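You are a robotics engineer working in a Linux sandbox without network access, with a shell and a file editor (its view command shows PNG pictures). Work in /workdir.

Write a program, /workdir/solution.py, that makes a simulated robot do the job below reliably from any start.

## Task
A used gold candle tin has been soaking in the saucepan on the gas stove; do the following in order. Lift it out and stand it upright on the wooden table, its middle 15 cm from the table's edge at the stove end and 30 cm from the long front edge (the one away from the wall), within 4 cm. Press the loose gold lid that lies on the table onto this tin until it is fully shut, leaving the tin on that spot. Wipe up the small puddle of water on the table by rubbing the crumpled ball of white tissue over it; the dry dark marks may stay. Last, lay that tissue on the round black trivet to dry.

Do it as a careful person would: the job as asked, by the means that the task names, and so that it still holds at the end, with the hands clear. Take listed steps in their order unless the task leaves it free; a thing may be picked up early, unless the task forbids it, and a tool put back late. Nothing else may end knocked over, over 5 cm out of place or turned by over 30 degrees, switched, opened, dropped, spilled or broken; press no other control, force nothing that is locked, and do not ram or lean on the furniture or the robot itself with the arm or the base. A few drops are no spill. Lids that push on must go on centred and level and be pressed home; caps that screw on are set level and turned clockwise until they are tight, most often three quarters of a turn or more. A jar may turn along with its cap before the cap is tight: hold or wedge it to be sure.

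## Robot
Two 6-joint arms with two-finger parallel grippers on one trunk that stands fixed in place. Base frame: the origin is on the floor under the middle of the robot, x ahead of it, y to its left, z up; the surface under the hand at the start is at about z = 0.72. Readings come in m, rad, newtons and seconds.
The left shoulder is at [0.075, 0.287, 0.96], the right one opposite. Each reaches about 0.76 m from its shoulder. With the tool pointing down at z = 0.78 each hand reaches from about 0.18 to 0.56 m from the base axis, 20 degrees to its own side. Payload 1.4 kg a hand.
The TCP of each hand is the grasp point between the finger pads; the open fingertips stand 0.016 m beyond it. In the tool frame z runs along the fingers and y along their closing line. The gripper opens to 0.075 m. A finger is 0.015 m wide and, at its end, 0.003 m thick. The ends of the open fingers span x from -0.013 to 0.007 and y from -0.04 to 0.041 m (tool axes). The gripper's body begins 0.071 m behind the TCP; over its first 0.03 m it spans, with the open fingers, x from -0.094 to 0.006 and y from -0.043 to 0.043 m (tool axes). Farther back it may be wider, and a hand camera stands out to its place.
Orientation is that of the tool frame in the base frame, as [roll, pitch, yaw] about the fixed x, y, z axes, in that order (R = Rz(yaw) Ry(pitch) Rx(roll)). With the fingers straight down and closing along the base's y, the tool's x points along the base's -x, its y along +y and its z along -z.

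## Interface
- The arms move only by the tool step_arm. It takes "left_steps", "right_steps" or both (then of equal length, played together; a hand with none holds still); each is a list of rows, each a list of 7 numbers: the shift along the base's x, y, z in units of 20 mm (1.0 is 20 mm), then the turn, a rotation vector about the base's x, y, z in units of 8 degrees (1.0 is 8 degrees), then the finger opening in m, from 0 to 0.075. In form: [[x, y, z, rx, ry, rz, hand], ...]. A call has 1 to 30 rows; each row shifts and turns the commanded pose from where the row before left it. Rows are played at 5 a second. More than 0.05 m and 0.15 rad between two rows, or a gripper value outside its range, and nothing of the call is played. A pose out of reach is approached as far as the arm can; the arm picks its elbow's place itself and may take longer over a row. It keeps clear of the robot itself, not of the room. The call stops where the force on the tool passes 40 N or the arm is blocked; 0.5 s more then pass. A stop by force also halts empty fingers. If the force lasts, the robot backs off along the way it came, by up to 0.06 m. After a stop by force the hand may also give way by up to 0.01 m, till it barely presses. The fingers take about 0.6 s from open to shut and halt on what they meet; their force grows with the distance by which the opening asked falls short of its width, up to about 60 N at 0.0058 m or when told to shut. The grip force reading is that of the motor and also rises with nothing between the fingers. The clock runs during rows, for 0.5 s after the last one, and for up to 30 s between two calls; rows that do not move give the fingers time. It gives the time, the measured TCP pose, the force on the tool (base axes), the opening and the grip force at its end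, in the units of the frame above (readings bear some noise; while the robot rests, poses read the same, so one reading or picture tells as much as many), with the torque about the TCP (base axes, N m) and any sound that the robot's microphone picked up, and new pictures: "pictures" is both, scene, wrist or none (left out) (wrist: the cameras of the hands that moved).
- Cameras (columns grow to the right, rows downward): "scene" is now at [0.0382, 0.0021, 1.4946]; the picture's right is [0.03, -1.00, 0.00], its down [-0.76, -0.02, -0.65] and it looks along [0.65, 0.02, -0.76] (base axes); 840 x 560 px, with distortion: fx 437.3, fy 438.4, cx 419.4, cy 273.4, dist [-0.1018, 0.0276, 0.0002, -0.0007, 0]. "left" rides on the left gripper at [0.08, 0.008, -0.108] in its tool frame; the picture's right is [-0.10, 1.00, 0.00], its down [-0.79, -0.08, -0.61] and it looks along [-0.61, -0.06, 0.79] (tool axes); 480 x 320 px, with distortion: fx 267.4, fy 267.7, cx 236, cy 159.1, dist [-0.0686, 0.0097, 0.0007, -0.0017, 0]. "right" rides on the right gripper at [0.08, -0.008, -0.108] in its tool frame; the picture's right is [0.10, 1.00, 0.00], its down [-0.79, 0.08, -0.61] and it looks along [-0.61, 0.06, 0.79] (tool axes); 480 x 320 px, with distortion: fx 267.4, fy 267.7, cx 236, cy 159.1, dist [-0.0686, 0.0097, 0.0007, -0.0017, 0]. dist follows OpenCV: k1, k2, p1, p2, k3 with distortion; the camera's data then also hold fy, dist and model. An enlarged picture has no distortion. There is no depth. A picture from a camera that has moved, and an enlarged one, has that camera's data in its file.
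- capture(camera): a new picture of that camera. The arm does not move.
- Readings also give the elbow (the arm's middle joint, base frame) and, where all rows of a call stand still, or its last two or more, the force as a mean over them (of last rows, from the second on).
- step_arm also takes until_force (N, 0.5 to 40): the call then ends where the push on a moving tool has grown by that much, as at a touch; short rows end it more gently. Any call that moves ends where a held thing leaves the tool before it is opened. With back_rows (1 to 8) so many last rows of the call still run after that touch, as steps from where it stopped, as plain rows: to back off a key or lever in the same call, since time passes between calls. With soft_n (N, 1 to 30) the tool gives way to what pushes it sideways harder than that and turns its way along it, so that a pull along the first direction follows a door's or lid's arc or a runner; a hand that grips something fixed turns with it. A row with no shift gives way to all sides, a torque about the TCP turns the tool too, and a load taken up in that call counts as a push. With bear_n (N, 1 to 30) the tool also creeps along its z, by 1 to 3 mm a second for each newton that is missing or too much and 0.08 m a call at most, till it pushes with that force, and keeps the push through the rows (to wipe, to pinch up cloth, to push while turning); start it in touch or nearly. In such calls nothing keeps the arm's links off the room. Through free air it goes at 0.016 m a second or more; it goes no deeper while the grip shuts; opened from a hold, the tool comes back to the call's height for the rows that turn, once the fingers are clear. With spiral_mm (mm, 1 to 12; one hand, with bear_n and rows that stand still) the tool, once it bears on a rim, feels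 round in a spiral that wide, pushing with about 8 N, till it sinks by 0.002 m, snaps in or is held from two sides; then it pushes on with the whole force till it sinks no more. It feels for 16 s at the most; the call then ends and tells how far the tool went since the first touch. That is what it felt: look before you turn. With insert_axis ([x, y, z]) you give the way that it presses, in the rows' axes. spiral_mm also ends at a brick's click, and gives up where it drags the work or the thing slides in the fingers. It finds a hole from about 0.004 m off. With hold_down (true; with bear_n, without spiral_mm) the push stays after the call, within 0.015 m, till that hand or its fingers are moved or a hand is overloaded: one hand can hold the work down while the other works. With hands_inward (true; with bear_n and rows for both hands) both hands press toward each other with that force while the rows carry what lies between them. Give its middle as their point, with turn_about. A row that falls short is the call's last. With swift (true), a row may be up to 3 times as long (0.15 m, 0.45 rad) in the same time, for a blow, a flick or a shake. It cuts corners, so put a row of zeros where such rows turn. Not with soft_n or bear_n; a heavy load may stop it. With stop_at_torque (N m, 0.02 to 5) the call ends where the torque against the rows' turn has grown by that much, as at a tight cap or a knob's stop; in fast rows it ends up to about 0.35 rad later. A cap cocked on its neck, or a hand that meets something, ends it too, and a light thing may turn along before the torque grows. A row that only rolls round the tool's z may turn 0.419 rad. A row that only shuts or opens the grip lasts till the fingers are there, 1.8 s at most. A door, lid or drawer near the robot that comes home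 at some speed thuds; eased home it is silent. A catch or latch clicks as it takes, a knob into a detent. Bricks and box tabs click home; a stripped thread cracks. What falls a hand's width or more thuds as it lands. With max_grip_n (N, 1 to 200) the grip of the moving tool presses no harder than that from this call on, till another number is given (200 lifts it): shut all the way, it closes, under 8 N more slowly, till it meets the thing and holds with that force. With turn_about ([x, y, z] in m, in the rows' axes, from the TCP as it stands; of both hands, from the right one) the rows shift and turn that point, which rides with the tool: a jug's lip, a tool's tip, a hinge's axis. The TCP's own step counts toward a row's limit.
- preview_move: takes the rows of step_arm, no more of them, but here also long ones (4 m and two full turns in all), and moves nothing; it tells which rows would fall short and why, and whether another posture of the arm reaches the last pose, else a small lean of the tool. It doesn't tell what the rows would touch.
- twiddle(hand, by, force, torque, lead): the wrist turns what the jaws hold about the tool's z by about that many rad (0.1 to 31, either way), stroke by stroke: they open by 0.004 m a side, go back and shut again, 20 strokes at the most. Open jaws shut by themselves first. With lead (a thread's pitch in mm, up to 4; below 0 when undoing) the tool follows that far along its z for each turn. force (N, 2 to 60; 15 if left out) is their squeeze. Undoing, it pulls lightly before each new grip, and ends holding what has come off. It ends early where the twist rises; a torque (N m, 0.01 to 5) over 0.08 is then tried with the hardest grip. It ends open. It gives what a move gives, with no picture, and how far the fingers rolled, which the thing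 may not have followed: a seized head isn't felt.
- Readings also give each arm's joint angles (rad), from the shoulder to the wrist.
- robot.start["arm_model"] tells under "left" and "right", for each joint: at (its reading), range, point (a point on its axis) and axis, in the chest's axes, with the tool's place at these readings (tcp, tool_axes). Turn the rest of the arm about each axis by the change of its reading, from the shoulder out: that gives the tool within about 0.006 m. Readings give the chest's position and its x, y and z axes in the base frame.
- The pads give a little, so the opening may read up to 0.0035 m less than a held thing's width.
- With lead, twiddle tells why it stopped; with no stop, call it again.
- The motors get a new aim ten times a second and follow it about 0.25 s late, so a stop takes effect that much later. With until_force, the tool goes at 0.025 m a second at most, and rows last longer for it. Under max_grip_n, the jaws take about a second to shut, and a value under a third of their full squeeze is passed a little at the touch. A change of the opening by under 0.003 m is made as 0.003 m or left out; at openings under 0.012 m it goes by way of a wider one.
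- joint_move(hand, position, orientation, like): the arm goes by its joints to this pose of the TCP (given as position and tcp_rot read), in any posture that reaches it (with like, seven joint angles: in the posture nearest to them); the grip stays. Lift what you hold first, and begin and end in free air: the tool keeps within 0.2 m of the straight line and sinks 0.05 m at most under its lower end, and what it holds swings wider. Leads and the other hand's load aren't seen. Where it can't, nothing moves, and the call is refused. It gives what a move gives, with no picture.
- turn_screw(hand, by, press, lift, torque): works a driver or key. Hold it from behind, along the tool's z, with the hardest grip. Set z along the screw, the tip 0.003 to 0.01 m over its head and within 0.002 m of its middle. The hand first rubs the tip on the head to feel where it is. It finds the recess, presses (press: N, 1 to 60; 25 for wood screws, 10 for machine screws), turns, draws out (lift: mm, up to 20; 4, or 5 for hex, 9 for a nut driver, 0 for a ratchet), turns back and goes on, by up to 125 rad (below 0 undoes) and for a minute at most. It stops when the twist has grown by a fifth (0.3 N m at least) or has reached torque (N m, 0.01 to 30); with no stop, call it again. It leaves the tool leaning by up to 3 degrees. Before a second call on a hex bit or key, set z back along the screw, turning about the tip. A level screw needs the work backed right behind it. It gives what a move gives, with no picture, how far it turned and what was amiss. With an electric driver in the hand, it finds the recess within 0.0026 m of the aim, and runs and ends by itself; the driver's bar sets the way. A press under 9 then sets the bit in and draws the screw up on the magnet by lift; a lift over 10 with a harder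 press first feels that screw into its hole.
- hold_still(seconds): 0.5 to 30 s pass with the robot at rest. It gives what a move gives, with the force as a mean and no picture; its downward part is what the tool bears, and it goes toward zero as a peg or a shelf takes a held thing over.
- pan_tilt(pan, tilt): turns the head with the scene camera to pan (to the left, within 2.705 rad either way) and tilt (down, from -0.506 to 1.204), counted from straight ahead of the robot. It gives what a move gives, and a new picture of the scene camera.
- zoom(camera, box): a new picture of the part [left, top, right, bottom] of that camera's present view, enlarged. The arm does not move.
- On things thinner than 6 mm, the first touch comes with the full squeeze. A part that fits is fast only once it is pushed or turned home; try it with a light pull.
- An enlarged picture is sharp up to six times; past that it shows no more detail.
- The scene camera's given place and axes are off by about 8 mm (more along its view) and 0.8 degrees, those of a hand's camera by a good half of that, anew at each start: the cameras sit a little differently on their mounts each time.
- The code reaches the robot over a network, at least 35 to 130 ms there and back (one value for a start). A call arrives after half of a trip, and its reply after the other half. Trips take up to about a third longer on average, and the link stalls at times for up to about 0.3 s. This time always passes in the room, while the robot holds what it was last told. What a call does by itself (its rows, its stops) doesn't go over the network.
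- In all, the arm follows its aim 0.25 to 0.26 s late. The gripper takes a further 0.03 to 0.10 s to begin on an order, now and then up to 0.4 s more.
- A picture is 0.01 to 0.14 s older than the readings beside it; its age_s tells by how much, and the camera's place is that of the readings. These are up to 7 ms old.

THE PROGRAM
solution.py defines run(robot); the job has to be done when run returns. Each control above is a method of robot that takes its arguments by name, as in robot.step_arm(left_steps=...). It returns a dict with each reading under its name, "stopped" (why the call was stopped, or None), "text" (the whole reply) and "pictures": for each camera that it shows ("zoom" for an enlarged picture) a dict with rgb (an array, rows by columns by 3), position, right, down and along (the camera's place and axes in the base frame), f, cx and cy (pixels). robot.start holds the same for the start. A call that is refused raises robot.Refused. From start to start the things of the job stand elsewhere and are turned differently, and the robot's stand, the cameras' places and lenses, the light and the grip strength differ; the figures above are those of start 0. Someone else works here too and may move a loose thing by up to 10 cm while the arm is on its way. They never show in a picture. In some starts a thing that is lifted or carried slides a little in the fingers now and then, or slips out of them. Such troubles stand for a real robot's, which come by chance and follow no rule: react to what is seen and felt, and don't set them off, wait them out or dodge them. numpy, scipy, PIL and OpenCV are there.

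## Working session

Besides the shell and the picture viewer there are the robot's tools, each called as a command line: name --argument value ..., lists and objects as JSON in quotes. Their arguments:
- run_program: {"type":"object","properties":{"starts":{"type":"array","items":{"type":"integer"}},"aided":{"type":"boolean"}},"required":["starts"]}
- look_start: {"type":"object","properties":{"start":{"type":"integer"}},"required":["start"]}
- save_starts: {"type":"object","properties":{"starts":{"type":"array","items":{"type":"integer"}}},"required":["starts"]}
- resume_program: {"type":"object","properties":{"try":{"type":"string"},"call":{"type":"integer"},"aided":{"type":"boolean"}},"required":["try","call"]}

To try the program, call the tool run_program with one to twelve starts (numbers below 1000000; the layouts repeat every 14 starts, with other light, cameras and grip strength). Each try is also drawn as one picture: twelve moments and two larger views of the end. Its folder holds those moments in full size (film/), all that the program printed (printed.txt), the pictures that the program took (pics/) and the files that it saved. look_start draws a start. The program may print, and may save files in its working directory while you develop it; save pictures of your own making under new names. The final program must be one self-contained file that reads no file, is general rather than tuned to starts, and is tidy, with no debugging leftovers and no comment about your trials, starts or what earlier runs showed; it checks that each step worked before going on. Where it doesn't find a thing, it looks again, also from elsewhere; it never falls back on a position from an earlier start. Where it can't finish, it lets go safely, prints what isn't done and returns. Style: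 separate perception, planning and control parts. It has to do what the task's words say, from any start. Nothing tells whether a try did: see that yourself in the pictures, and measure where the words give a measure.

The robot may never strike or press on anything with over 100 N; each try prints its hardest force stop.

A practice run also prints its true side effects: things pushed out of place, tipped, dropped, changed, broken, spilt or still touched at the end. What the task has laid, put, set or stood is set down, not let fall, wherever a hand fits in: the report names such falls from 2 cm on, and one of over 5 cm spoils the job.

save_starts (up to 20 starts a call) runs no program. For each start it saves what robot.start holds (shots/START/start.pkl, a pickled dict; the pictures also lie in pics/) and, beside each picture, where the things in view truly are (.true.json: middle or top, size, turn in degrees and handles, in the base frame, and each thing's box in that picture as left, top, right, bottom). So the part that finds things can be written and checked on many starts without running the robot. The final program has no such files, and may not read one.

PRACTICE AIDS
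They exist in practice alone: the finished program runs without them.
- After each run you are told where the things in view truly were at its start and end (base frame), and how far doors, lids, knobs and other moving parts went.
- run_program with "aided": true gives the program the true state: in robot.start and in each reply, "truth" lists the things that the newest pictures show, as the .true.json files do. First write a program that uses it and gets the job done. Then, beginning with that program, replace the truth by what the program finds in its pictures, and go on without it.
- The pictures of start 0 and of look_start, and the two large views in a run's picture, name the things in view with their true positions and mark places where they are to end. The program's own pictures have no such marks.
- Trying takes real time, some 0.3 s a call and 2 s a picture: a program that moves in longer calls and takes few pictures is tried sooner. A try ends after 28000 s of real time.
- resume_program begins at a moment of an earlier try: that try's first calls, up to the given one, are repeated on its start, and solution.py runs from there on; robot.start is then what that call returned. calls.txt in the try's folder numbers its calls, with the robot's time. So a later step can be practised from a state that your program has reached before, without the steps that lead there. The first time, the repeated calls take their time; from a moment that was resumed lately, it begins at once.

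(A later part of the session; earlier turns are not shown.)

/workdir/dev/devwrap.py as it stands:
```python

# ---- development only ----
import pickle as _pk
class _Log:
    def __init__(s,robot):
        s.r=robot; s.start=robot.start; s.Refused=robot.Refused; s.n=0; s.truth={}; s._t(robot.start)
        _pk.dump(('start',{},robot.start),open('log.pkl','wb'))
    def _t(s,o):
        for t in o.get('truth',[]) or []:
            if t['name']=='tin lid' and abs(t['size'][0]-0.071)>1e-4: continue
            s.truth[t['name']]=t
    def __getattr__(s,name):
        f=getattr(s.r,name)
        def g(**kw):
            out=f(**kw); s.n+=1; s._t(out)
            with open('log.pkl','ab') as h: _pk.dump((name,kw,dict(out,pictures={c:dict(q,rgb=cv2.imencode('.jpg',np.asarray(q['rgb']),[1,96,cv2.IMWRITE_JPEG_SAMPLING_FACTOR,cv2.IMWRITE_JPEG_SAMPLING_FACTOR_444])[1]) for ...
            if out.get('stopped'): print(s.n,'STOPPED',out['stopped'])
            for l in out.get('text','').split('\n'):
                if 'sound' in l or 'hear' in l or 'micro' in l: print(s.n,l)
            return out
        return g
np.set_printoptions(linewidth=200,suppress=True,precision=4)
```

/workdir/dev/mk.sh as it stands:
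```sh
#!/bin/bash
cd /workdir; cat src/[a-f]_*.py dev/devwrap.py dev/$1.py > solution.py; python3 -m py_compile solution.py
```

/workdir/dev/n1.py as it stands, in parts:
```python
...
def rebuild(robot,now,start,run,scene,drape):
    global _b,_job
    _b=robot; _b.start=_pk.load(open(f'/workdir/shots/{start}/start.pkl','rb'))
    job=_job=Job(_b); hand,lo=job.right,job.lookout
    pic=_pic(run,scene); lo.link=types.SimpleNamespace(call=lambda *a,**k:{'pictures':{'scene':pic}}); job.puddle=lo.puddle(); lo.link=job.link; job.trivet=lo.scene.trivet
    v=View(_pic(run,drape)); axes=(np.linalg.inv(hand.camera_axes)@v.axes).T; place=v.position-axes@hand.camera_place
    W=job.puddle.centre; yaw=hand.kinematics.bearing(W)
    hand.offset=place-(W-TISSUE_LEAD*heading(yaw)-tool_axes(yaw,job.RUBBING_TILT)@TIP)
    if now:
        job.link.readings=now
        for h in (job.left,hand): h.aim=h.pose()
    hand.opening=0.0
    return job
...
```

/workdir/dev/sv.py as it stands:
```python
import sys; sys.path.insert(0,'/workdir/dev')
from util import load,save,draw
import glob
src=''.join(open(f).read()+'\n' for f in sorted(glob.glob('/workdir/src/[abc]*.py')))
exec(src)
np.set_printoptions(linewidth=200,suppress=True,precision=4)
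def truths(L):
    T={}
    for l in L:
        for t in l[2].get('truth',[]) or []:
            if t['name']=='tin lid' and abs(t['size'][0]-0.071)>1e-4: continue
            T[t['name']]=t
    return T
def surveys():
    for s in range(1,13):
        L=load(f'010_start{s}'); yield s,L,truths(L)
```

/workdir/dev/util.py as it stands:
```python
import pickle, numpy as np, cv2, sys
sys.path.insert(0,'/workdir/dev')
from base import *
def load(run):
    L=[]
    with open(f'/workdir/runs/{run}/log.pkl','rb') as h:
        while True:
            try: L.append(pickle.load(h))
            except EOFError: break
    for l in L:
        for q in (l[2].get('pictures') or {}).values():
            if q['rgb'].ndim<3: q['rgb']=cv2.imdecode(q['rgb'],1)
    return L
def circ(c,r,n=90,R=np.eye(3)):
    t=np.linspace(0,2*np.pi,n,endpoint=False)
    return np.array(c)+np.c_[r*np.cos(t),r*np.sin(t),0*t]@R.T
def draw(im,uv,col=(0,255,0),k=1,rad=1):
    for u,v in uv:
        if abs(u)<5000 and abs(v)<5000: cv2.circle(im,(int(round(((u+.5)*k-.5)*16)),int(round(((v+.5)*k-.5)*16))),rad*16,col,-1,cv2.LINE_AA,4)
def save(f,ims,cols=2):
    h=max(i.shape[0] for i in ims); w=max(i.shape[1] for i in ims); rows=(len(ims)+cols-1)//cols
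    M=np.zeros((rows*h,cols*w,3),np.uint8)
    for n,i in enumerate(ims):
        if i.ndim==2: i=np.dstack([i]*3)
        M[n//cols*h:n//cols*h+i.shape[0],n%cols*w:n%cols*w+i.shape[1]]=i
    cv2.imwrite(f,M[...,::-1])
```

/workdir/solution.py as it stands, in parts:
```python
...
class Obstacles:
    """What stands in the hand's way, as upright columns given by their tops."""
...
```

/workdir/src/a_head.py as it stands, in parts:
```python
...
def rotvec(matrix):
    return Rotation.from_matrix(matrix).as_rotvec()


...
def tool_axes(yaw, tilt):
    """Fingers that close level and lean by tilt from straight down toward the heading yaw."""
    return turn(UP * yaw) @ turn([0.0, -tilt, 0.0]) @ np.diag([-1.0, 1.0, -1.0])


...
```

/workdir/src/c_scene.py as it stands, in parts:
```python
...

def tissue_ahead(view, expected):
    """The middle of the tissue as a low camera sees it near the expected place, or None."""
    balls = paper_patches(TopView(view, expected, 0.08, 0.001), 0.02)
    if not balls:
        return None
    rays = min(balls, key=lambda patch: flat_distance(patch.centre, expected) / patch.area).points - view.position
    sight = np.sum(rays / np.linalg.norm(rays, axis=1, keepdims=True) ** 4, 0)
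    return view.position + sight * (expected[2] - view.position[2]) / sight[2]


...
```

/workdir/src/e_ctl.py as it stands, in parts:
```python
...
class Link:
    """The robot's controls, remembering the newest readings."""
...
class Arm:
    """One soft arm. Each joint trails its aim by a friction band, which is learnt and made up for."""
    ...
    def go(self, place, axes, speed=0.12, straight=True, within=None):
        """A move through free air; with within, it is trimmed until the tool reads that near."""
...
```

```bash
cd /workdir/dev; cp final_8ecc.py.txt ../solution.py; python3 - <<'E'
from sv import *
L=load('068_start111')
for n in range(94,len(L)):
    name,kw,o=L[n]
    if 'right_position' in o: print(n,name,len(kw.get('right_steps',[])),o['time'],o['right_position'],np.degrees(o['right_tcp_rot']).round(),'F',o['right_ft_force'],'M',o['right_moment'],'q',o['right_joint angles'],'elbow',o['right_elbow'],o.get('stopped'))
print(L[-1][2]['text']); print(np.array(L[-1][1]['right_steps']).round(2)); print(np.array(L[-2][1]['right_steps']).round(2)); print(L[-2][2]['text'][:600])
E
sed -n 706,766p ../solution.py; ls ../runs/068_start111/film
```

```text
94 step_arm 11 706.0 [0.3636, -0.1656, 0.7422] [ 180.   12. -172.] F [-3.0, -3.2, 3.5] M [0.06, 0.04, 0.06] q [0.41, 0.579, 0.0, 2.112, 0.246, 1.625, 0.258] elbow [0.2109, -0.2338, 1.1807] None
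97 hold_still 0 709.7 [0.3626, -0.1656, 0.7416] [-180.   12. -172.] F [-1.2, -0.8, 0.9] M [0.04, 0.0, 0.07] q [0.412, 0.581, 0.0, 2.112, 0.248, 1.627, 0.258] elbow [0.2109, -0.2338, 1.1807] None
98 step_arm 30 716.3 [0.3435, -0.1723, 0.7418] [-180.   12. -171.] F [3.8, 1.2, -1.6] M [-0.04, 0.06, 0.03] q [0.419, 0.529, 0.0, 2.21, 0.202, 1.63, 0.262] elbow [0.1999, -0.2381, 1.188] None
99 step_arm 30 722.8 [0.3205, -0.1809, 0.7424] [-180.   12. -171.] F [1.8, 0.2, -2.5] M [0.0, 0.0, 0.04] q [0.422, 0.466, 0.0, 2.321, 0.152, 1.63, 0.267] elbow [0.1862, -0.2429, 1.1961] None
100 step_arm 30 729.4 [0.2954, -0.1895, 0.7423] [-180.   12. -171.] F [2.0, -0.3, -1.7] M [0.01, 0.06, 0.07] q [0.431, 0.403, 0.0, 2.438, 0.098, 1.63, 0.276] elbow [0.1721, -0.2478, 1.2028] None
101 step_arm 8 731.5 [0.2886, -0.1922, 0.7425] [-180.   12. -171.] F [1.9, -0.3, -3.1] M [0.03, 0.06, 0.02] q [0.433, 0.384, 0.0, 2.47, 0.086, 1.632, 0.278] elbow [0.1681, -0.2502, 1.205] None
103 step_arm 8 732.4 [0.2886, -0.1925, 0.744] [-180.   12. -171.] F [3.2, 1.3, -4.1] M [0.09, -0.02, -0.02] q [0.431, 0.375, 0.0, 2.475, 0.087, 1.632, 0.278] elbow [0.1661, -0.2509, 1.2062] None
104 step_arm 16 733.4 [0.2909, -0.1913, 0.7385] [-180.   12. -171.] F [0.6, 0.9, 2.1] M [-0.01, 0.06, 0.04] q [0.431, 0.412, 0.0, 2.454, 0.084, 1.628, 0.274] elbow [0.1739, -0.2481, 1.2019] stopped in row 3 (right hand): the force on the tool passed its limit at 60 N (the readings are from after the stop); the commanded pose is now the measured one
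time: 733.4
left_position: [0.2601, 0.4797, 0.9935]
left_tcp_rot: [3.136, 0.176, -2.798]
left_ft_force: [0.1, 0.1, -0.8]
left_moment: [0.01, 0.02, -0.02]
left_finger_gap: 0.0751
left_grip_force: 0.1
left_joint angles: [-0.71, -0.009, 0.0, 1.765, 1.22, 1.513, -0.361]
left_elbow: [0.074, 0.3118, 1.2238]
right_position: [0.2909, -0.1913, 0.7385]
right_tcp_rot: [-3.14, 0.202, -2.99]
right_ft_force: [0.6, 0.9, 2.1]
right_moment: [-0.01, 0.06, 0.04]
right_finger_gap: 0.0022
right_grip_force: 14.9
right_joint angles: [0.431, 0.412, 0.0, 2.454, 0.084, 1.628, 0.274]
right_elbow: [0.1739, -0.2481, 1.2019]
right joints allow a turn about the tool's z of: [1.745, -2.443]
chest position: [0.0, -0.0, 0.9598]
chest axes: [[1.0, 0.0, 0.0], [0.0, 1.0, 0.0], [0.0, 0.0, 1.0]]
head pan, tilt: [-0.098, 1.0]
stops so far: 1, the hardest at 60 N
stopped in row 3 (right hand): the force on the tool passed its limit at 60 N (the readings are from after the stop); the commanded pose is now the measured one
[[-0.   -0.01 -1.71 -0.    0.03  0.    0.  ]
 [-0.   -0.01 -1.71 -0.    0.03  0.    0.  ]
 [-0.   -0.01 -1.71 -0.    0.03  0.    0.  ]
 [ 1.21  0.01  0.21 -0.01  0.02 -0.    0.  ]
 [ 1.61 -0.13  0.31 -0.01  0.02  0.    0.  ]
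 [ 1.91 -0.38  0.42 -0.01  0.02  0.    0.  ]
 [ 2.04 -0.72  0.52 -0.01  0.02  0.    0.  ]
 [ 1.   -0.54  0.3  -0.    0.01  0.    0.  ]
 [ 1.   -0.54  0.3  -0.    0.01  0.    0.  ]
 [ 0.88 -0.7   0.33 -0.    0.    0.    0.  ]
 [ 0.88 -0.7   0.33 -0.    0.    0.    0.  ]
 [ 1.38 -1.6   0.65  0.   -0.    0.    0.  ]
 [ 0.95 -1.64  0.6   0.   -0.01  0.    0.  ]
 [ 0.56 -1.51  0.51 -0.   -0.01  0.    0.  ]
 [ 0.26 -1.26  0.4  -0.   -0.02 -0.    0.  ]
 [ 0.08 -0.94  0.29 -0.   -0.01 -0.    0.  ]]
[[-0.1  -0.16  0.17  0.03  0.    0.01  0.  ]
 [-0.01 -0.    0.49  0.    0.   -0.    0.  ]
 [-0.01 -0.01  0.71  0.   -0.    0.    0.  ]
 [-0.01 -0.01  0.87  0.   -0.    0.    0.  ]
 [-0.01 -0.01  0.93 -0.    0.    0.    0.  ]
 [-0.01 -0.01  0.87 -0.    0.   -0.    0.  ]
 [-0.01 -0.    0.71 -0.    0.   -0.    0.  ]
 [-0.01 -0.    0.49  0.   -0.   -0.    0.  ]]
time: 732.4
left_position: [0.26, 0.4798, 0.9935]
left_tcp_rot: [3.136, 0.176, -2.798]
left_ft_force: [-0.5, -0.6, 0.0]
left_moment: [-0.02, -0.01, 0.02]
left_finger_gap: 0.0751
left_grip_force: 0.0
left_joint angles: [-0.71, -0.009, 0.0, 1.763, 1.22, 1.513, -0.361]
left_elbow: [0.074, 0.3118, 1.2238]
right_position: [0.2886, -0.1925, 0.744]
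right_tcp_rot: [-3.14, 0.214, -2.993]
right_ft_force: [3.2, 1.3, -4.1]
right_moment: [0.09, -0.02, -0.02]
right_finger_gap: 0.0022
right_grip_force: 14.6
right_joint angles: [0.431, 0.375, 0.0, 2.475, 0.087, 1.632, 0.278]
right_elbow: [0.1661, -0.2509, 1.2
STANDOFF = 0.085  # from how far back along its fingers a hand takes its first look at a thing


class Kinematics:
    """One arm's six moving joints, from the shoulder to the wrist."""

    ELBOW = 2

    def __init__(self, model, chest):
        limits = np.array(model["range"])
        self.moving = np.flatnonzero(limits[:, 1] > limits[:, 0])
        self.low, self.high = limits[self.moving].T
        self.zero = np.array(model["at"])[self.moving]
        self.points = np.array(model["point"])[self.moving] + chest
        self.axes = unit(np.array(model["axis"])[self.moving])
        self.tcp = np.array(model["tcp"]) + chest
        self.tool = Rotation.from_matrix(np.array(model["tool_axes"]).T).as_matrix()

    def forward(self, joints):
        """The tool's place and axes, and their change with each joint."""
        rotation, shift, points, axes = np.eye(3), np.zeros(3), [], []
        for point, axis, step in zip(self.points, self.axes, turn(self.axes * (joints - self.zero)[:, None])):
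            points.append(rotation @ point + shift)
            axes.append(rotation @ axis)
            rotation = rotation @ step
            shift = points[-1] - rotation @ point
        place = rotation @ self.tcp + shift
        return place, rotation @ self.tool, np.c_[np.cross(axes, place - np.array(points)), axes].T

    def inverse(self, place, axes, seed, margin=-0.03):
        """Joint angles for the pose that keep the margin from their limits, or None."""
        joints = np.array(seed, float)
        for _ in range(40):
            here, facing, jacobian = self.forward(joints)
            miss = np.r_[place - here, rotvec(axes @ facing.T)]
            if np.abs(miss).max() < 2e-5:
                fits = np.all(joints >= self.low + margin) and np.all(joints <= self.high - margin)
                return joints if fits else None
            step = np.linalg.solve(jacobian.T @ jacobian + 1e-5 * np.eye(6), jacobian.T @ miss)
            joints = np.clip(joints + step / max(1.0, np.abs(step).max() / 0.4), self.low - 0.03, self.high + 0.03)
        return None

    def bearing(self, place):
        """The heading from the shoulder to the place."""
        return float(np.arctan2(*(place - self.points[0])[1::-1]))

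    def solve(self, place, axes, margin=0.05):
        """Joint angles for the pose in the elbow-up posture, or None."""
        swing = self.zero[0] + self.axes[0, 2] * (self.bearing(place) - self.bearing(self.points[3]))
        return self.inverse(place, axes, [swing, 0.7, 1.5, 0.6, np.pi / 2, 0.0], margin)

    def within_reach(self, place, axes):
        """The place, drawn back toward the shoulder as far as it takes to leave the elbow bent."""
        for back in np.arange(0, 0.15, 0.005):
            nearer = place - back * heading(self.bearing(place))
            joints = self.solve(nearer, axes, 0.0)
            if joints is not None and joints[self.ELBOW] > 0.25:
                return nearer
        return place


00_464s.png
01_494s.png
02_521s.png
03_521s.png
04_549s.png
05_580s.png
06_614s.png
07_648s.png
08_685s.png
09_685s.png
10_723s.png
11_733s.png
```

View /workdir/runs/068_start111/film.png

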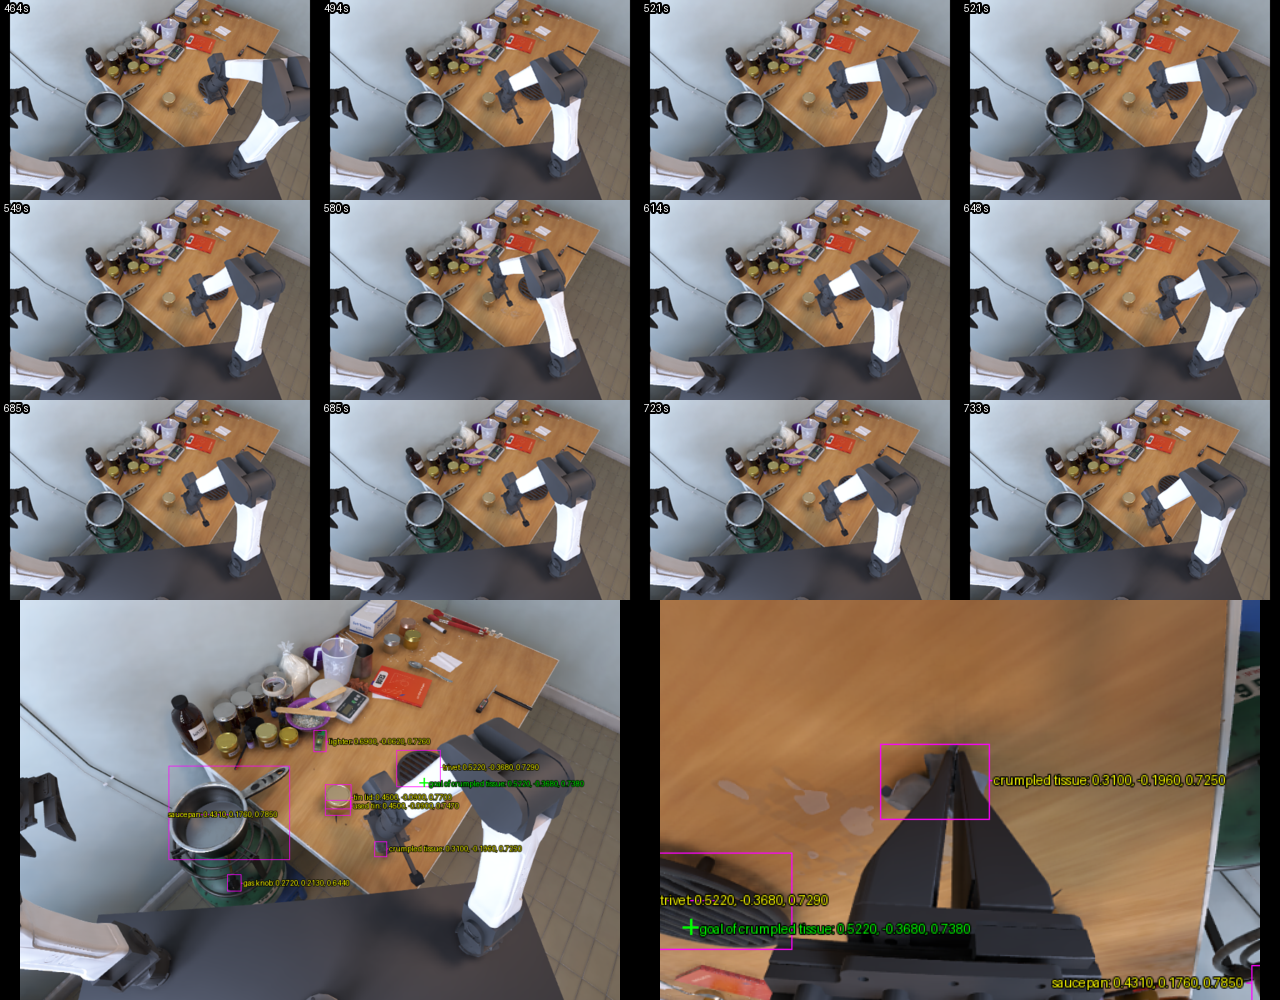

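```bash
cd /workdir/dev; python3 - <<'E'
from sv import *
L=load('068_start111')
for n in (102,103):
    print(n,L[n][0],L[n][1] if L[n][0]!='step_arm' else '',[l for l in L[n][2]['text'].split('\n') if not l.startswith(('left_','right_','chest','head','time'))], {k:v for k,v in L[n][2].items() if k not in('text','truth','pictures') and not k.startswith(('left_','right_'))})
import re,collections,os,pickle
C=collections.Counter(); ex={}
for d in sorted(glob.glob('../runs/*/log.pkl')):
    with open(d,'rb') as h:
        n=0
        while True:
            try: name,kw,o=pickle.load(h)
            except Exception: break
            if name=='step_arm':
                for l in o.get('text','').split('\n'):
                    if l.startswith(('left_','right_','chest','head','time')): continue
                    k=(re.sub(r'-?[\d.]+','#',l)[:260],bool(o.get('stopped'))); C[k]+=1; ex.setdefault(k,[]).append((d.split('/')[2],n))
            n+=1
for k,v in C.most_common(): print(v,k,ex[k][-3:])
E
```

```text
102 capture {'camera': 'right'} ['taken'] {'stopped': None, 'taken': ''}
103 step_arm  ["right hand out of reach, approached as far as the arm can: row 1 (row 1: the arm would meet the robot's body; short by 0.003 m and 0.0 rad)", "right joints allow a turn about the tool's z of: [0.0, -2.443]"] {'stopped': None, 'time': 732.4, 'right hand out of reach, approached as far as the arm can': "row 1 (row 1: the arm would meet the robot's body; short by 0.003 m and 0.0 rad)", "right joints allow a turn about the tool's z of": [0.0, -2.443], 'chest position': [0.0, -0.0, 0.9598], 'chest axes': [[1.0, 0.0, 0.0], [0.0, 1.0, 0.0], [0.0, 0.0, 1.0]], 'head pan, tilt': [-0.098, 1.0]}
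6880 ("right joints allow a turn about the tool's z of: [#, #]", False) [('068_start111', 100), ('068_start111', 101), ('068_start111', 103)]
2146 ("left joints allow a turn about the tool's z of: [#, #]", False) [('061_start32', 9), ('061_start32', 10), ('061_start32', 11)]
62 ('heard: snap', False) [('053_start87', 117), ('057_start69', 143), ('057_start80', 101)]
41 ('stops so far: #, the hardest at # N', False) [('039_start42', 120), ('039_start42', 121), ('039_start42', 122)]
30 ('left hand out of reach, approached as far as the arm can: row # (row #: joint # at its end (# is at the shoulder); short by # m and # rad)', False) [('044_start56', 82), ('044_start56', 87), ('044_start56', 91)]
12 ("right joints allow a turn about the tool's z of: [#, #]", True) [('011_start0', 50), ('039_start42', 74), ('068_start111', 104)]
12 ('stops so far: #, the hardest at # N', True) [('011_start0', 50), ('039_start42', 74), ('068_start111', 104)]
12 ('stopped in row # (right hand): the force on the tool passed its limit at # N (the readings are from after the stop); the commanded pose is now the measured one', True) [('011_start0', 50), ('039_start42', 74), ('068_start111', 104)]
6 ("left joints allow a turn about the tool's z of: [#, #]", True) [('042_start69', 18), ('043_start69', 22), ('053_start80', 21)]
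5 ('stopped in row # (left hand): the held thing left the tool; the commanded pose is now the measured one', True) [('042_start69', 18), ('043_start69', 22), ('053_start80', 21)]
3 ('right hand out of reach, approached as far as the arm can: row # (row #: joint # at its end (# is at the shoulder); short by # m and # rad)', False) [('003_start0', 2), ('003_start0', 8), ('003_start0', 9)]
3 ('left hand out of reach, approached as far as the arm can: row # (row #: joint #, # at its end (# is at the shoulder); short by # m and # rad)', False) [('044_start56', 80), ('044_start56', 85), ('044_start56', 86)]
2 ("right hand out of reach, approached as far as the arm can: row # (row #: the arm would meet the robot's body; short by # m and # rad)", False) [('024_start33', 80), ('068_start111', 103)]
2 ("left hand out of reach, approached as far as the arm can: row # (row #: the arm would meet the robot's body; short by # m and # rad)", False) [('044_start56', 24), ('044_start56', 63)]
1 ("stopped in row # (left hand): the force on the tool changed by as much as was asked; the commanded pose now lies on the row's line, as far along as the tool got", True) [('005_start0', 25)]
```

```bash
cd /workdir/dev; python3 - <<'E'
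from sv import *
import re,collections,os,pickle
for d in sorted(glob.glob('../runs/*/log.pkl')):
    L=[]
    with open(d,'rb') as h:
        while True:
            try: name,kw,o=pickle.load(h); o.pop('pictures',None); L.append((name,kw,o))
            except Exception: break
    t=0
    for n,(name,kw,o) in enumerate(L):
        ks=[k for k in o if 'out of reach' in k]
        if ks and name=='step_arm':
            side=ks[0].split()[0]; rows=np.array(kw[side+'_steps'])
            print(d.split('/')[2],n,side,'rows',len(rows),'dt',round(o['time']-t,1),'expected',round(0.2*len(rows)+0.6,1),o[side+'_position'],o[ks[0]].replace(' (1 is at the shoulder)','').replace("the arm would meet the robot's ",''))
        t=o.get('time',t)
E
```

```text
003_start0 2 right rows 6 dt 1.3 expected 1.8 [0.3414, -0.0414, 0.9912] row 4 (row 4: joint 4 at its end; short by 0.019 m and 0.0 rad)
003_start0 8 right rows 15 dt 2.9 expected 3.6 [0.3597, -0.001, 0.9915] row 11 (row 11: joint 6 at its end; short by 0.001 m and 0.087 rad)
003_start0 9 right rows 5 dt 1.0 expected 1.6 [0.3595, -0.0021, 0.9949] row 2 (row 2: joint 6 at its end; short by 0.003 m and 0.122 rad)
024_start33 80 right rows 3 dt 1.2 expected 1.2 [0.2907, -0.1393, 0.7851] row 3 (row 3: body; short by 0.007 m and 0.035 rad)
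044_start56 15 left rows 27 dt 6.6 expected 6.0 [0.3013, 0.6601, 1.0312] row 3 (row 3: joint 4 at its end; short by 0.038 m and 0.052 rad)
044_start56 16 left rows 30 dt 0.8 expected 6.6 [0.3012, 0.6631, 1.031] row 1 (row 1: joint 4 at its end; short by 0.043 m and 0.087 rad)
044_start56 19 left rows 22 dt 2.3 expected 5.0 [0.3063, 0.6651, 1.0276] row 8 (row 8: joint 4 at its end; short by 0.027 m and 0.07 rad)
044_start56 20 left rows 30 dt 0.8 expected 6.6 [0.3062, 0.6673, 1.0263] row 1 (row 1: joint 4 at its end; short by 0.039 m and 0.087 rad)
044_start56 24 left rows 23 dt 4.7 expected 5.2 [0.211, 0.2893, 0.9302] row 21 (row 21: body; short by 0.012 m and 0.017 rad)
044_start56 26 left rows 21 dt 3.1 expected 4.8 [0.2919, 0.574, 1.0784] row 12 (row 12: joint 4 at its end; short by 0.022 m and 0.017 rad)
044_start56 27 left rows 30 dt 0.7 expected 6.6 [0.291, 0.5775, 1.0787] row 1 (row 1: joint 4 at its end; short by 0.038 m and 0.035 rad)
044_start56 30 left rows 12 dt 1.7 expected 3.0 [0.2598, 0.6002, 1.0779] row 5 (row 5: joint 4 at its end; short by 0.034 m and 0.035 rad)
044_start56 33 left rows 30 dt 4.4 expected 6.6 [0.2615, 0.6041, 1.0796] row 1 (row 1: joint 4 at its end; short by 0.035 m and 0.052 rad)
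044_start56 34 left rows 30 dt 0.8 expected 6.6 [0.2611, 0.6084, 1.0795] row 1 (row 1: joint 4 at its end; short by 0.04 m and 0.087 rad)
044_start56 37 left rows 25 dt 1.9 expected 5.6 [0.2563, 0.5838, 1.0863] row 6 (row 6: joint 4 at its end; short by 0.006 m and 0.017 rad)
044_start56 38 left rows 30 dt 0.8 expected 6.6 [0.2567, 0.587, 1.0861] row 1 (row 1: joint 4 at its end; short by 0.041 m and 0.07 rad)
044_start56 41 left rows 22 dt 2.1 expected 5.0 [0.2414, 0.5646, 1.0908] row 7 (row 7: joint 4 at its end; short by 0.006 m and 0.017 rad)
044_start56 42 left rows 30 dt 0.7 expected 6.6 [0.2437, 0.5758, 1.0914] row 1 (row 1: joint 4 at its end; short by 0.035 m and 0.07 rad)
044_start56 45 left rows 22 dt 2.2 expected 5.0 [0.2175, 0.5449, 1.0882] row 8 (row 8: joint 4 at its end; short by 0.027 m and 0.052 rad)
044_start56 46 left rows 30 dt 0.8 expected 6.6 [0.215, 0.549, 1.0879] row 1 (row 1: joint 4 at its end; short by 0.038 m and 0.017 rad)
044_start56 49 left rows 30 dt 1.9 expected 6.6 [0.1741, 0.5701, 1.0823] row 6 (row 6: joint 4 at its end; short by 0.033 m and 0.017 rad)
044_start56 52 left rows 14 dt 1.7 expected 3.4 [0.1515, 0.6207, 1.0812] row 5 (row 5: joint 4 at its end; short by 0.017 m and 0.017 rad)
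044_start56 55 left rows 30 dt 4.5 expected 6.6 [0.147, 0.6284, 1.0833] row 1 (row 1: joint 4 at its end; short by 0.034 m and 0.017 rad)
044_start56 57 left rows 30 dt 1.0 expected 6.6 [0.045, 0.6012, 1.074] row 2 (row 2: joint 4 at its end; short by 0.032 m and 0.052 rad)
044_start56 58 left rows 13 dt 1.1 expected 3.2 [0.0613, 0.5501, 1.0622] row 2 (row 2: joint 4 at its end; short by 0.01 m and 0.017 rad)
044_start56 60 left rows 30 dt 0.8 expected 6.6 [0.0582, 0.5677, 1.0667] row 1 (row 1: joint 4 at its end; short by 0.023 m and 0.035 rad)
044_start56 61 left rows 16 dt 1.1 expected 3.8 [0.0804, 0.4922, 1.0522] row 3 (row 3: joint 4 at its end; short by 0.022 m and 0.017 rad)
044_start56 62 left rows 30 dt 1.2 expected 6.6 [0.0498, 0.5878, 1.0764] row 3 (row 3: joint 4 at its end; short by 0.022 m and 0.035 rad)
044_start56 63 left rows 12 dt 2.4 expected 3.0 [0.094, 0.4053, 0.9825] row 9 (row 9: body; short by 0.011 m and 0.017 rad)
044_start56 65 left rows 30 dt 2.0 expected 6.6 [-0.0026, 0.6721, 1.0811] row 7 (row 7: joint 4 at its end; short by 0.011 m and 0.017 rad)
044_start56 67 left rows 30 dt 1.1 expected 6.6 [-0.1545, 0.6284, 1.062] row 3 (row 3: joint 4 at its end; short by 0.035 m and 0.052 rad)
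044_start56 79 left rows 30 dt 7.2 expected 6.6 [-0.191, 0.5831, 1.0558] row 4 (row 4: joint 4 at its end; short by 0.033 m and 0.017 rad)
044_start56 80 left rows 10 dt 0.9 expected 2.6 [-0.2049, 0.5226, 1.046] row 2 (row 2: joint 4, 6 at its end; short by 0.007 m and 0.017 rad)
044_start56 81 left rows 30 dt 0.8 expected 6.6 [-0.2211, 0.5451, 1.0528] row 1 (row 1: joint 4 at its end; short by 0.012 m and 0.017 rad)
044_start56 82 left rows 8 dt 1.9 expected 2.2 [-0.0887, 0.4389, 1.0294] row 7 (row 7: joint 4 at its end; short by 0.032 m and 0.017 rad)
044_start56 85 left rows 30 dt 5.2 expected 6.6 [-0.1285, 0.4431, 1.0317] row 2 (row 2: joint 4, 6 at its end; short by 0.039 m and 0.017 rad)
044_start56 86 left rows 13 dt 0.7 expected 3.2 [-0.1286, 0.443, 1.0317] row 1 (row 1: joint 4, 6 at its end; short by 0.028 m and 0.035 rad)
044_start56 87 left rows 30 dt 1.6 expected 6.6 [-0.241, 0.5985, 1.0684] row 5 (row 5: joint 4 at its end; short by 0.023 m and 0.035 rad)
044_start56 91 left rows 29 dt 1.9 expected 6.4 [-0.2792, 0.5454, 1.0728] row 4 (row 4: joint 4 at its end; short by 0.034 m and 0.035 rad)
068_start111 103 right rows 8 dt 0.9 expected 2.2 [0.2886, -0.1925, 0.744] row 1 (row 1: body; short by 0.003 m and 0.0 rad)
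```

```bash
cd /workdir; sed -n 766,876p solution.py; python3 - <<'E'
import pickle,numpy as np
s=pickle.load(open('shots/111/start.pkl','rb')); print(s['arm_model']['right'])
E
```

```text
def hand_outline():
    """Points on the open fingers, and on the gripper's body and camera, in the tool frame."""
    share = np.linspace(0, 1, 9)[:, None]
    fingers = [np.array(tip) * (1 - share) + np.array(base) * share
               for tip, base in (((0.007, 0.041, 0.016), (0.007, 0.06, -0.071)),
                                 ((-0.007, 0.041, 0.016), (-0.094, 0.08, -0.071)))]
    body = [(x, y, -0.071) for x in np.linspace(-0.094, 0.006, 5) for y in np.linspace(0, 0.075, 4)]
    stalk = [(x, 0.015, -0.101) for x in np.linspace(0.006, 0.089, 7)]
    camera = [(x, y, z) for x, z in ((0.07, -0.095), (0.089, -0.101), (0.102, -0.119)) for y in (0.0, 0.02)]
    return [np.r_[half, half * [1, -1, 1]] for half in (np.vstack(fingers), np.array(body + stalk + camera))]


class Obstacles:
    """What stands in the hand's way, as upright columns given by their tops."""

    FINGERS, BODY = hand_outline()

    def __init__(self, tops):
        self.tops = np.vstack([np.zeros((1, 3))] + list(tops))

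    def clearance(self, place, axes):
        """How far the hand in this pose stays from the columns, and its body from the table."""
        body = place + self.BODY @ axes.T
        apart = np.r_[body, place + self.FINGERS @ axes.T][:, None] - self.tops[
            np.linalg.norm((self.tops - place)[:, :2], axis=1) < 0.19]
        apart[..., 2] = np.maximum(apart[..., 2], 0)
        return float(np.linalg.norm(apart, axis=-1).min(initial=body[:, 2].min() - TABLE_Z))


def disc(centre, radius):
    """Points that fill a level disc."""
    return np.vstack([Ring(centre, UP, r).points(int(r / 0.0015) + 3) for r in np.arange(radius, 0, -0.012)])


def pan_tops(pan):
    reaches = np.arange(HANDLE_END, PAN_RADIUS, -0.008)[:, None]
    half_width = np.minimum(HANDLE_HALF_WIDTH, 0.5 * (HANDLE_END - reaches)) * np.cross(UP, pan.handle)
    return np.vstack([Ring(pan.rim.centre, UP, PAN_RADIUS + r).points(72) for r in (-0.005, 0.005)]
                     + [pan.rim.centre + pan.handle * reaches + side * half_width for side in (-1, 0, 1)])


def obstacles_in(scene, others, without=None):
    """The pan, the trivet, the clutter and the other rings; the clutter round one place is left out."""
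    clutter = find_clutter(scene.top, scene.table)
    rings = list(others) + ([scene.trivet] if scene.trivet else [])
    if without is not None:
        clutter = clutter[np.linalg.norm((clutter - without)[:, :2], axis=1) > 0.055]
    return Obstacles([clutter + UP * 0.015, pan_tops(scene.pan)] + [disc(ring.centre, ring.radius) for ring in rings])


def best_yaw(kinematics, obstacles, place, top, tilt):
    """The cost and heading of the best way to come to the place with this tilt, and to rise to the height top."""
    bearing = kinematics.bearing(place)
    if kinematics.solve(at_height(place, top), tool_axes(bearing, tilt)) is None:
        return np.inf, bearing
    options = []
    for swing in np.radians(np.arange(-85, 86, 5)):
        axes = tool_axes(bearing + swing, tilt)
        clearance = min(obstacles.clearance(place - back * axes[:, 2], axes) for back in (0.0, STANDOFF / 2, STANDOFF))
        cramp = max(0.0, (0.022 - clearance) / 0.006) ** 2 + max(0.0, (0.01 - clearance) / 0.002) ** 2
        options.append((cramp + (swing / 0.6) ** 2, bearing + swing))
    best = np.inf, bearing
    for cost, yaw in sorted(options):
        if cost >= best[0]:
            break
        low, high = (kinematics.solve(at_height(place, z), tool_axes(yaw, tilt)) for z in (place[2] - 0.01, top))
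        if low is not None and high is not None and high[kinematics.ELBOW] > 0.35:
            best = min(best, (cost + max(0.0, (1.1 - low[kinematics.ELBOW]) / 0.2) ** 2, yaw))
    return best


def plan_postures(kinematics, obstacles, places, top, least_tilt=np.radians(20)):
    """One tilt and a heading for each place: clear of things, and short of the arm's full stretch."""
    best = np.inf, None, None
    for tilt in np.arange(least_tilt, np.radians(53), np.radians(2)):
        if (tilt / 0.4) ** 2 < best[0]:
            costs, yaws = zip(*(best_yaw(kinematics, obstacles, place, top, tilt) for place in places))
            if sum(costs) + (tilt / 0.4) ** 2 < best[0]:
                best = sum(costs) + (tilt / 0.4) ** 2, tilt, yaws
    if best[1] is None:
        raise Setback(f"the hand does not reach {places[0].round(2)}")
    return best[1:]


def grip_pose(kind, ring, yaw, tilt):
    """The tool's place and axes with the pads on both sides of the thing."""
    axes = align(UP, ring.normal) @ tool_axes(yaw, tilt)
    return ring.centre - kind.sink * ring.normal - kind.lead * axes[:, 2], axes


def carrying_pose(held, centre, normal, yaw):
    """The tool's place and axes that bring the held ring (tool frame) to this centre and normal."""
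    axes = tool_axes(yaw, angle_between(held.normal, -UP))
    axes = align(axes @ held.normal, normal) @ axes
    return centre - axes @ held.centre, axes


def free_places(kinematics, scene, obstacles, farthest):
    """Dry places on the table, a hand's width apart and up to that far from the shoulder, the roomiest first."""
    places = np.array([at_height(kinematics.points[0], TABLE_Z) + reach * heading(yaw)
                       for reach in np.arange(0.32, farthest, 0.015) for yaw in np.arange(-1.2, 1.2, 0.04)])
    places = places[scene.table.holds(places, 0.08)]
    taken = np.vstack([obstacles.tops] + [patch.points[::4] for patch in find_water(scene.top, scene.table, 0.0003)])
    room = np.linalg.norm((places[:, None] - taken)[..., :2], axis=-1).min(1)
    chosen = []
    for place in places[np.argsort(-room)]:
        if all(flat_distance(place, other) > 0.06 for other in chosen):
            chosen.append(place)
    return chosen

{'at': [0.32009, 0.31364, 0.0, 1.72351, 1.09868, 1.56451, 0.32201], 'range': [[-2.58309, 3.01942], [-1.53589, 2.05949], [0.0, 0.0], [0.03491, 3.05433], [-1.53589, 1.53589], [0.03491, 3.10669], [-2.05949, 2.05949]], 'point': [[0.06, -0.3, -0.0409], [0.079, -0.2937, 0.0], [0.079, -0.2937, 0.0], [0.1563, -0.2681, 0.2511], [0.3896, -0.1907, 0.1945], [0.4275, -0.1782, 0.1208], [0.3902, -0.1903, 0.0852]], 'axis': [[0.0, 0.0, 1.0], [-0.3146, 0.9492, 0.0], [0.0, 0.0, 0.0], [-0.3146, 0.9492, 0.0], [-0.3146, 0.9492, 0.0], [-0.9492, -0.3146, -0.0057], [0.0035, 0.0077, -1.0]], 'slides': [False, False, False, False, False, False, False], 'tcp': [0.3466, -0.1893, -0.0459], 'tool_axes': [[-1.0, 0.0019, -0.0035], [0.0019, 1.0, 0.0077], [0.0035, 0.0077, -1.0]]}
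```

```bash
cd /workdir/dev; cat > n2.py <<'E'
def run(robot):
    link=Link(robot); out=[]; r=np.radians
    for side,sg in (('right',1),('left',-1)):
        A=Arm(link,side); B=Arm(link,'left' if side=='right' else 'right')
        if side=='right': arms=A,B
    R_,L_=arms
    L_.go(np.array([0.26,0.48,0.99]),tool_axes(0.35,0.17),0.2,False)
    R_.go(np.array([0.40,-0.25,0.90]),tool_axes(0.1,0.3),0.2,False)
    first=True
    for tilt,yaw,y,z in product((12,28,40),(-20,10,35),(-0.33,-0.2,-0.08),(0.735,0.77,0.81,0.845,0.91)):
        p=np.array([0.45,y,z]); ax=tool_axes(r(yaw),r(tilt))
        rows=[np.r_[(p-R_.aim[0])/0.02,rotvec(ax@R_.aim[1].T)/r(8),0.075].tolist()]+[[-0.4,0,0,0,0,0,0.075]]*29
        o=robot.preview_move(right_steps=rows); out.append((tilt,yaw,y,z,o['text']))
        if first: print(o['text'][:900]); first=False
    _pk.dump(out,open('map.pkl','wb'))
E
./mk.sh n2; python3 - <<'E'
import glob,json
for d in sorted(glob.glob('/workdir/runs/059_*')+glob.glob('/workdir/runs/065_*')+glob.glob('/workdir/runs/05[24]_*')):
    P=[(json.load(open(f))['position'],f[-14:-5]) for f in glob.glob(d+'/pics/*.json')]
    P=sorted((round(p[0],3),round(p[1],3),round(p[2],3),n) for p,n in P if p[2]<1.0)
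    print(d[-12:],P[:3])
E
```

```text
052_start100 [(0.218, 0.256, 0.937, '/014_zoom'), (0.242, 0.095, 0.894, '/009_zoom'), (0.256, -0.312, 0.831, '203_right')]
052_start101 [(0.192, -0.339, 0.893, '/090_zoom'), (0.24, 0.162, 0.911, '/048_zoom'), (0.252, 0.266, 0.923, '/013_zoom')]
054_start102 [(0.191, -0.339, 0.892, '/052_zoom'), (0.224, 0.255, 0.935, '/014_zoom'), (0.229, -0.249, 0.829, '217_right')]
054_start103 [(0.167, -0.316, 0.893, '/090_zoom'), (0.226, -0.315, 0.843, '/123_zoom'), (0.227, 0.258, 0.934, '/013_zoom')]
054_start110 [(0.164, -0.237, 0.893, '/052_zoom'), (0.211, -0.209, 0.844, '/085_zoom'), (0.236, -0.186, 0.813, '/089_zoom')]
054_start113 [(0.152, -0.245, 0.892, '/053_zoom'), (0.227, -0.211, 0.837, '/089_zoom'), (0.245, 0.279, 0.935, '/014_zoom')]
059_start104 [(0.204, -0.207, 0.838, '/084_zoom'), (0.229, -0.193, 0.827, '/093_zoom'), (0.229, -0.192, 0.815, '/089_zoom')]
059_start105 [(0.204, -0.211, 0.856, '/097_zoom'), (0.228, -0.195, 0.811, '/102_zoom'), (0.23, -0.192, 0.827, '/106_zoom')]
059_start106 [(0.155, -0.249, 0.892, '/065_zoom'), (0.18, -0.323, 0.894, '/070_zoom'), (0.206, -0.214, 0.847, '/100_zoom')]
059_start107 [(0.21, -0.331, 0.893, '/068_zoom'), (0.244, 0.258, 0.935, '/014_zoom'), (0.256, -0.334, 0.848, '/099_zoom')]
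059_start108 [(0.179, -0.327, 0.893, '/051_zoom'), (0.231, 0.253, 0.935, '/012_zoom'), (0.259, 0.092, 0.894, '/007_zoom')]
059_start109 [(0.165, -0.316, 0.894, '/052_zoom'), (0.219, 0.268, 0.936, '/014_zoom'), (0.239, -0.322, 0.854, '/089_zoom')]
065_start111 [(0.156, -0.256, 0.893, '/053_zoom'), (0.19, -0.204, 0.839, '/083_zoom'), (0.217, -0.193, 0.812, '/112_zoom')]
065_start112 [(0.235, 0.275, 0.933, '/014_zoom'), (0.25, -0.331, 0.845, '/084_zoom'), (0.258, 0.092, 0.895, '/009_zoom')]
065_start114 [(0.223, 0.263, 0.935, '/014_zoom'), (0.248, 0.103, 0.895, '/009_zoom'), (0.261, -0.303, 0.831, '204_right')]
065_start115 [(0.161, -0.266, 0.894, '/055_zoom'), (0.192, -0.329, 0.892, '/060_zoom'), (0.245, -0.222, 0.856, '/091_zoom')]
```

run_program --starts '[0]' --aided true

```text
start 0: the program ran to its end; ended at 14 s after 137 calls; force stops 0; side effects: none; picture: runs/069_start0/film.png
truly, at the start (base frame, m): used tin middle [0.389, 0.233, 0.775], turned -45.0 degrees; table middle top [0.601, -0.177, 0.72], turned -45.0 degrees; crumpled tissue middle [0.658, -0.157, 0.729], its own corners [[0.613, -0.15, 0.726], [0.663, -0.19, 0.72], [0.699, -0.158, 0.72], [0.656, -0.124, 0.721]], 61% lying open; trivet top [0.556, -0.457, 0.738], turned -122.0 degrees; saucepan middle [0.431, 0.176, 0.785], turned -57.0 degrees; tin lid middle [0.58, -0.042, 0.726], turned -45.0 degrees; gas knob middle [0.272, 0.213, 0.644], turned to -0.0 degrees (shut 0.0, open -120.0)
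truly, at the end (base frame, m): used tin middle [0.389, 0.233, 0.775], turned -45.0 degrees; table middle top [0.601, -0.177, 0.72], turned -45.0 degrees; crumpled tissue middle [0.658, -0.157, 0.729], its own corners [[0.613, -0.15, 0.726], [0.663, -0.19, 0.72], [0.699, -0.158, 0.72], [0.656, -0.124, 0.721]], 61% lying open; trivet top [0.556, -0.457, 0.738], turned -122.0 degrees; trivet middle [0.556, -0.457, 0.729], turned -122.0 degrees; tin lid middle [0.58, -0.042, 0.726], turned -45.0 degrees; saucepan middle [0.431, 0.176, 0.785], turned -57.0 degrees; lighter middle [0.69, -0.062, 0.726], turned -15.0 degrees; gas knob middle [0.272, 0.213, 0.644], turned to -0.0 degrees (shut 0.0, open -120.0); tin lid middle [0.701, 0.035, 0.751], turned -43.0 degrees; candle tin middle [0.701, 0.035, 0.738], turned -43.0 degrees
truly, parts that move: gas knob turns from 0 (shut) to -120 (open) degrees: -0 at the start, -0 to -0 on the way, -0 at the end
right hand would fall short: row 22, 23, 24, 25, 26, 27, 28, 29, 30 (row 22: the arm would meet the robot's body; short by 0.005 m and 0.0 rad; no clear posture reaches the last pose from here; it does with the tool turned by [0.175, 0.489, 0.0] rad about the base axes)
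```

```bash
cd /workdir/dev; cp final_8ecc.py.txt ../solution.py; cat > n3.py <<'E'
import sys,re,pickle; sys.path.insert(0,'/workdir')
from solution import *
M=pickle.load(open('../runs/069_start0/map.pkl','rb')); B=Obstacles.BODY; rows={}
for tilt,yaw,y,z,t in M:
    m=re.search(r'\(row (\d+): ([^;]*); short by ([\d.]+)',t)
    if not m: s='  none        '
    else:
        n=int(m[1]); x=0.45-0.008*(n-1); ax=tool_axes(np.radians(yaw),np.radians(tilt)); P=np.array([x,y,z])+B@ax.T; k=P[:,0].argmin()
        s=f"{x:.3f}{'b' if 'body' in m[2] else 'J'} {P[k,0]:.3f}/{P[k,2]:.2f}"
    rows.setdefault((tilt,yaw,y),[]).append(s)
for k,v in rows.items(): print(k,' | '.join(v))
E
python3 n3.py
```

```text
(12, -20, -0.33) 0.282b 0.158/0.83 | 0.266b 0.142/0.87 | 0.218b 0.094/0.91 | 0.242b 0.118/0.94 | 0.226b 0.102/1.01
(12, -20, -0.2) 0.282b 0.158/0.83 | 0.266b 0.142/0.87 |   none         |   none         |   none        
(12, -20, -0.08) 0.282b 0.158/0.83 | 0.266b 0.142/0.87 |   none         |   none         |   none        
(12, 10, -0.33) 0.282b 0.156/0.83 | 0.266b 0.140/0.87 |   none         |   none         |   none        
(12, 10, -0.2) 0.282b 0.156/0.83 | 0.266b 0.140/0.87 |   none         |   none         |   none        
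(12, 10, -0.08) 0.282b 0.156/0.83 | 0.266b 0.140/0.87 |   none         |   none         |   none        
(12, 35, -0.33) 0.258b 0.145/0.83 | 0.250b 0.137/0.87 |   none         |   none         |   none        
(12, 35, -0.2) 0.258b 0.145/0.83 | 0.250b 0.137/0.87 |   none         | 0.218b 0.105/0.94 |   none        
(12, 35, -0.08) 0.258b 0.145/0.83 | 0.250b 0.137/0.87 |   none         |   none         |   none        
(28, -20, -0.33) 0.298b 0.154/0.79 | 0.298b 0.154/0.83 | 0.242b 0.098/0.87 | 0.250b 0.106/0.90 | 0.266b 0.122/0.97
(28, -20, -0.2) 0.298b 0.154/0.79 | 0.298b 0.154/0.83 |   none         |   none         |   none        
(28, -20, -0.08) 0.298b 0.154/0.79 | 0.298b 0.154/0.83 |   none         |   none         |   none        
(28, 10, -0.33) 0.306b 0.159/0.79 | 0.306b 0.159/0.83 | 0.242b 0.095/0.87 |   none         | 0.218b 0.071/0.97
(28, 10, -0.2) 0.306b 0.159/0.79 | 0.306b 0.159/0.83 | 0.242b 0.095/0.87 |   none         | 0.226b 0.079/0.97
(28, 10, -0.08) 0.306b 0.159/0.79 | 0.306b 0.159/0.83 |   none         |   none         |   none        
(28, 35, -0.33) 0.282b 0.151/0.79 | 0.282b 0.151/0.83 | 0.218b 0.087/0.87 |   none         |   none        
(28, 35, -0.2) 0.282b 0.151/0.79 | 0.282b 0.151/0.83 | 0.218b 0.087/0.87 | 0.226b 0.095/0.90 | 0.234b 0.103/0.97
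(28, 35, -0.08) 0.282b 0.151/0.79 | 0.282b 0.151/0.83 | 0.218b 0.087/0.87 |   none         |   none        
(40, -20, -0.33) 0.282b 0.130/0.76 | 0.314b 0.162/0.80 | 0.314b 0.162/0.84 | 0.250b 0.098/0.87 | 0.274b 0.122/0.94
(40, -20, -0.2) 0.282b 0.130/0.76 | 0.314b 0.162/0.80 | 0.314b 0.162/0.84 |   none         |   none        
(40, -20, -0.08) 0.282b 0.130/0.76 | 0.314b 0.162/0.80 | 0.314b 0.162/0.84 |   none         |   none        
(40, 10, -0.33) 0.282b 0.126/0.76 | 0.314b 0.158/0.80 | 0.314b 0.158/0.84 | 0.250b 0.094/0.87 | 0.234b 0.078/0.94
(40, 10, -0.2) 0.282b 0.126/0.76 | 0.314b 0.158/0.80 | 0.314b 0.158/0.84 | 0.250b 0.094/0.87 | 0.250b 0.094/0.94
(40, 10, -0.08) 0.282b 0.126/0.76 | 0.314b 0.158/0.80 | 0.314b 0.158/0.84 |   none         |   none        
(40, 35, -0.33) 0.258b 0.120/0.76 | 0.282b 0.144/0.80 | 0.282b 0.144/0.84 |   none         |   none        
(40, 35, -0.2) 0.258b 0.120/0.76 | 0.282b 0.144/0.80 | 0.282b 0.144/0.84 | 0.226b 0.088/0.87 | 0.250b 0.112/0.94
(40, 35, -0.08) 0.258b 0.120/0.76 | 0.282b 0.144/0.80 | 0.282b 0.144/0.84 |   none         |   none        
```

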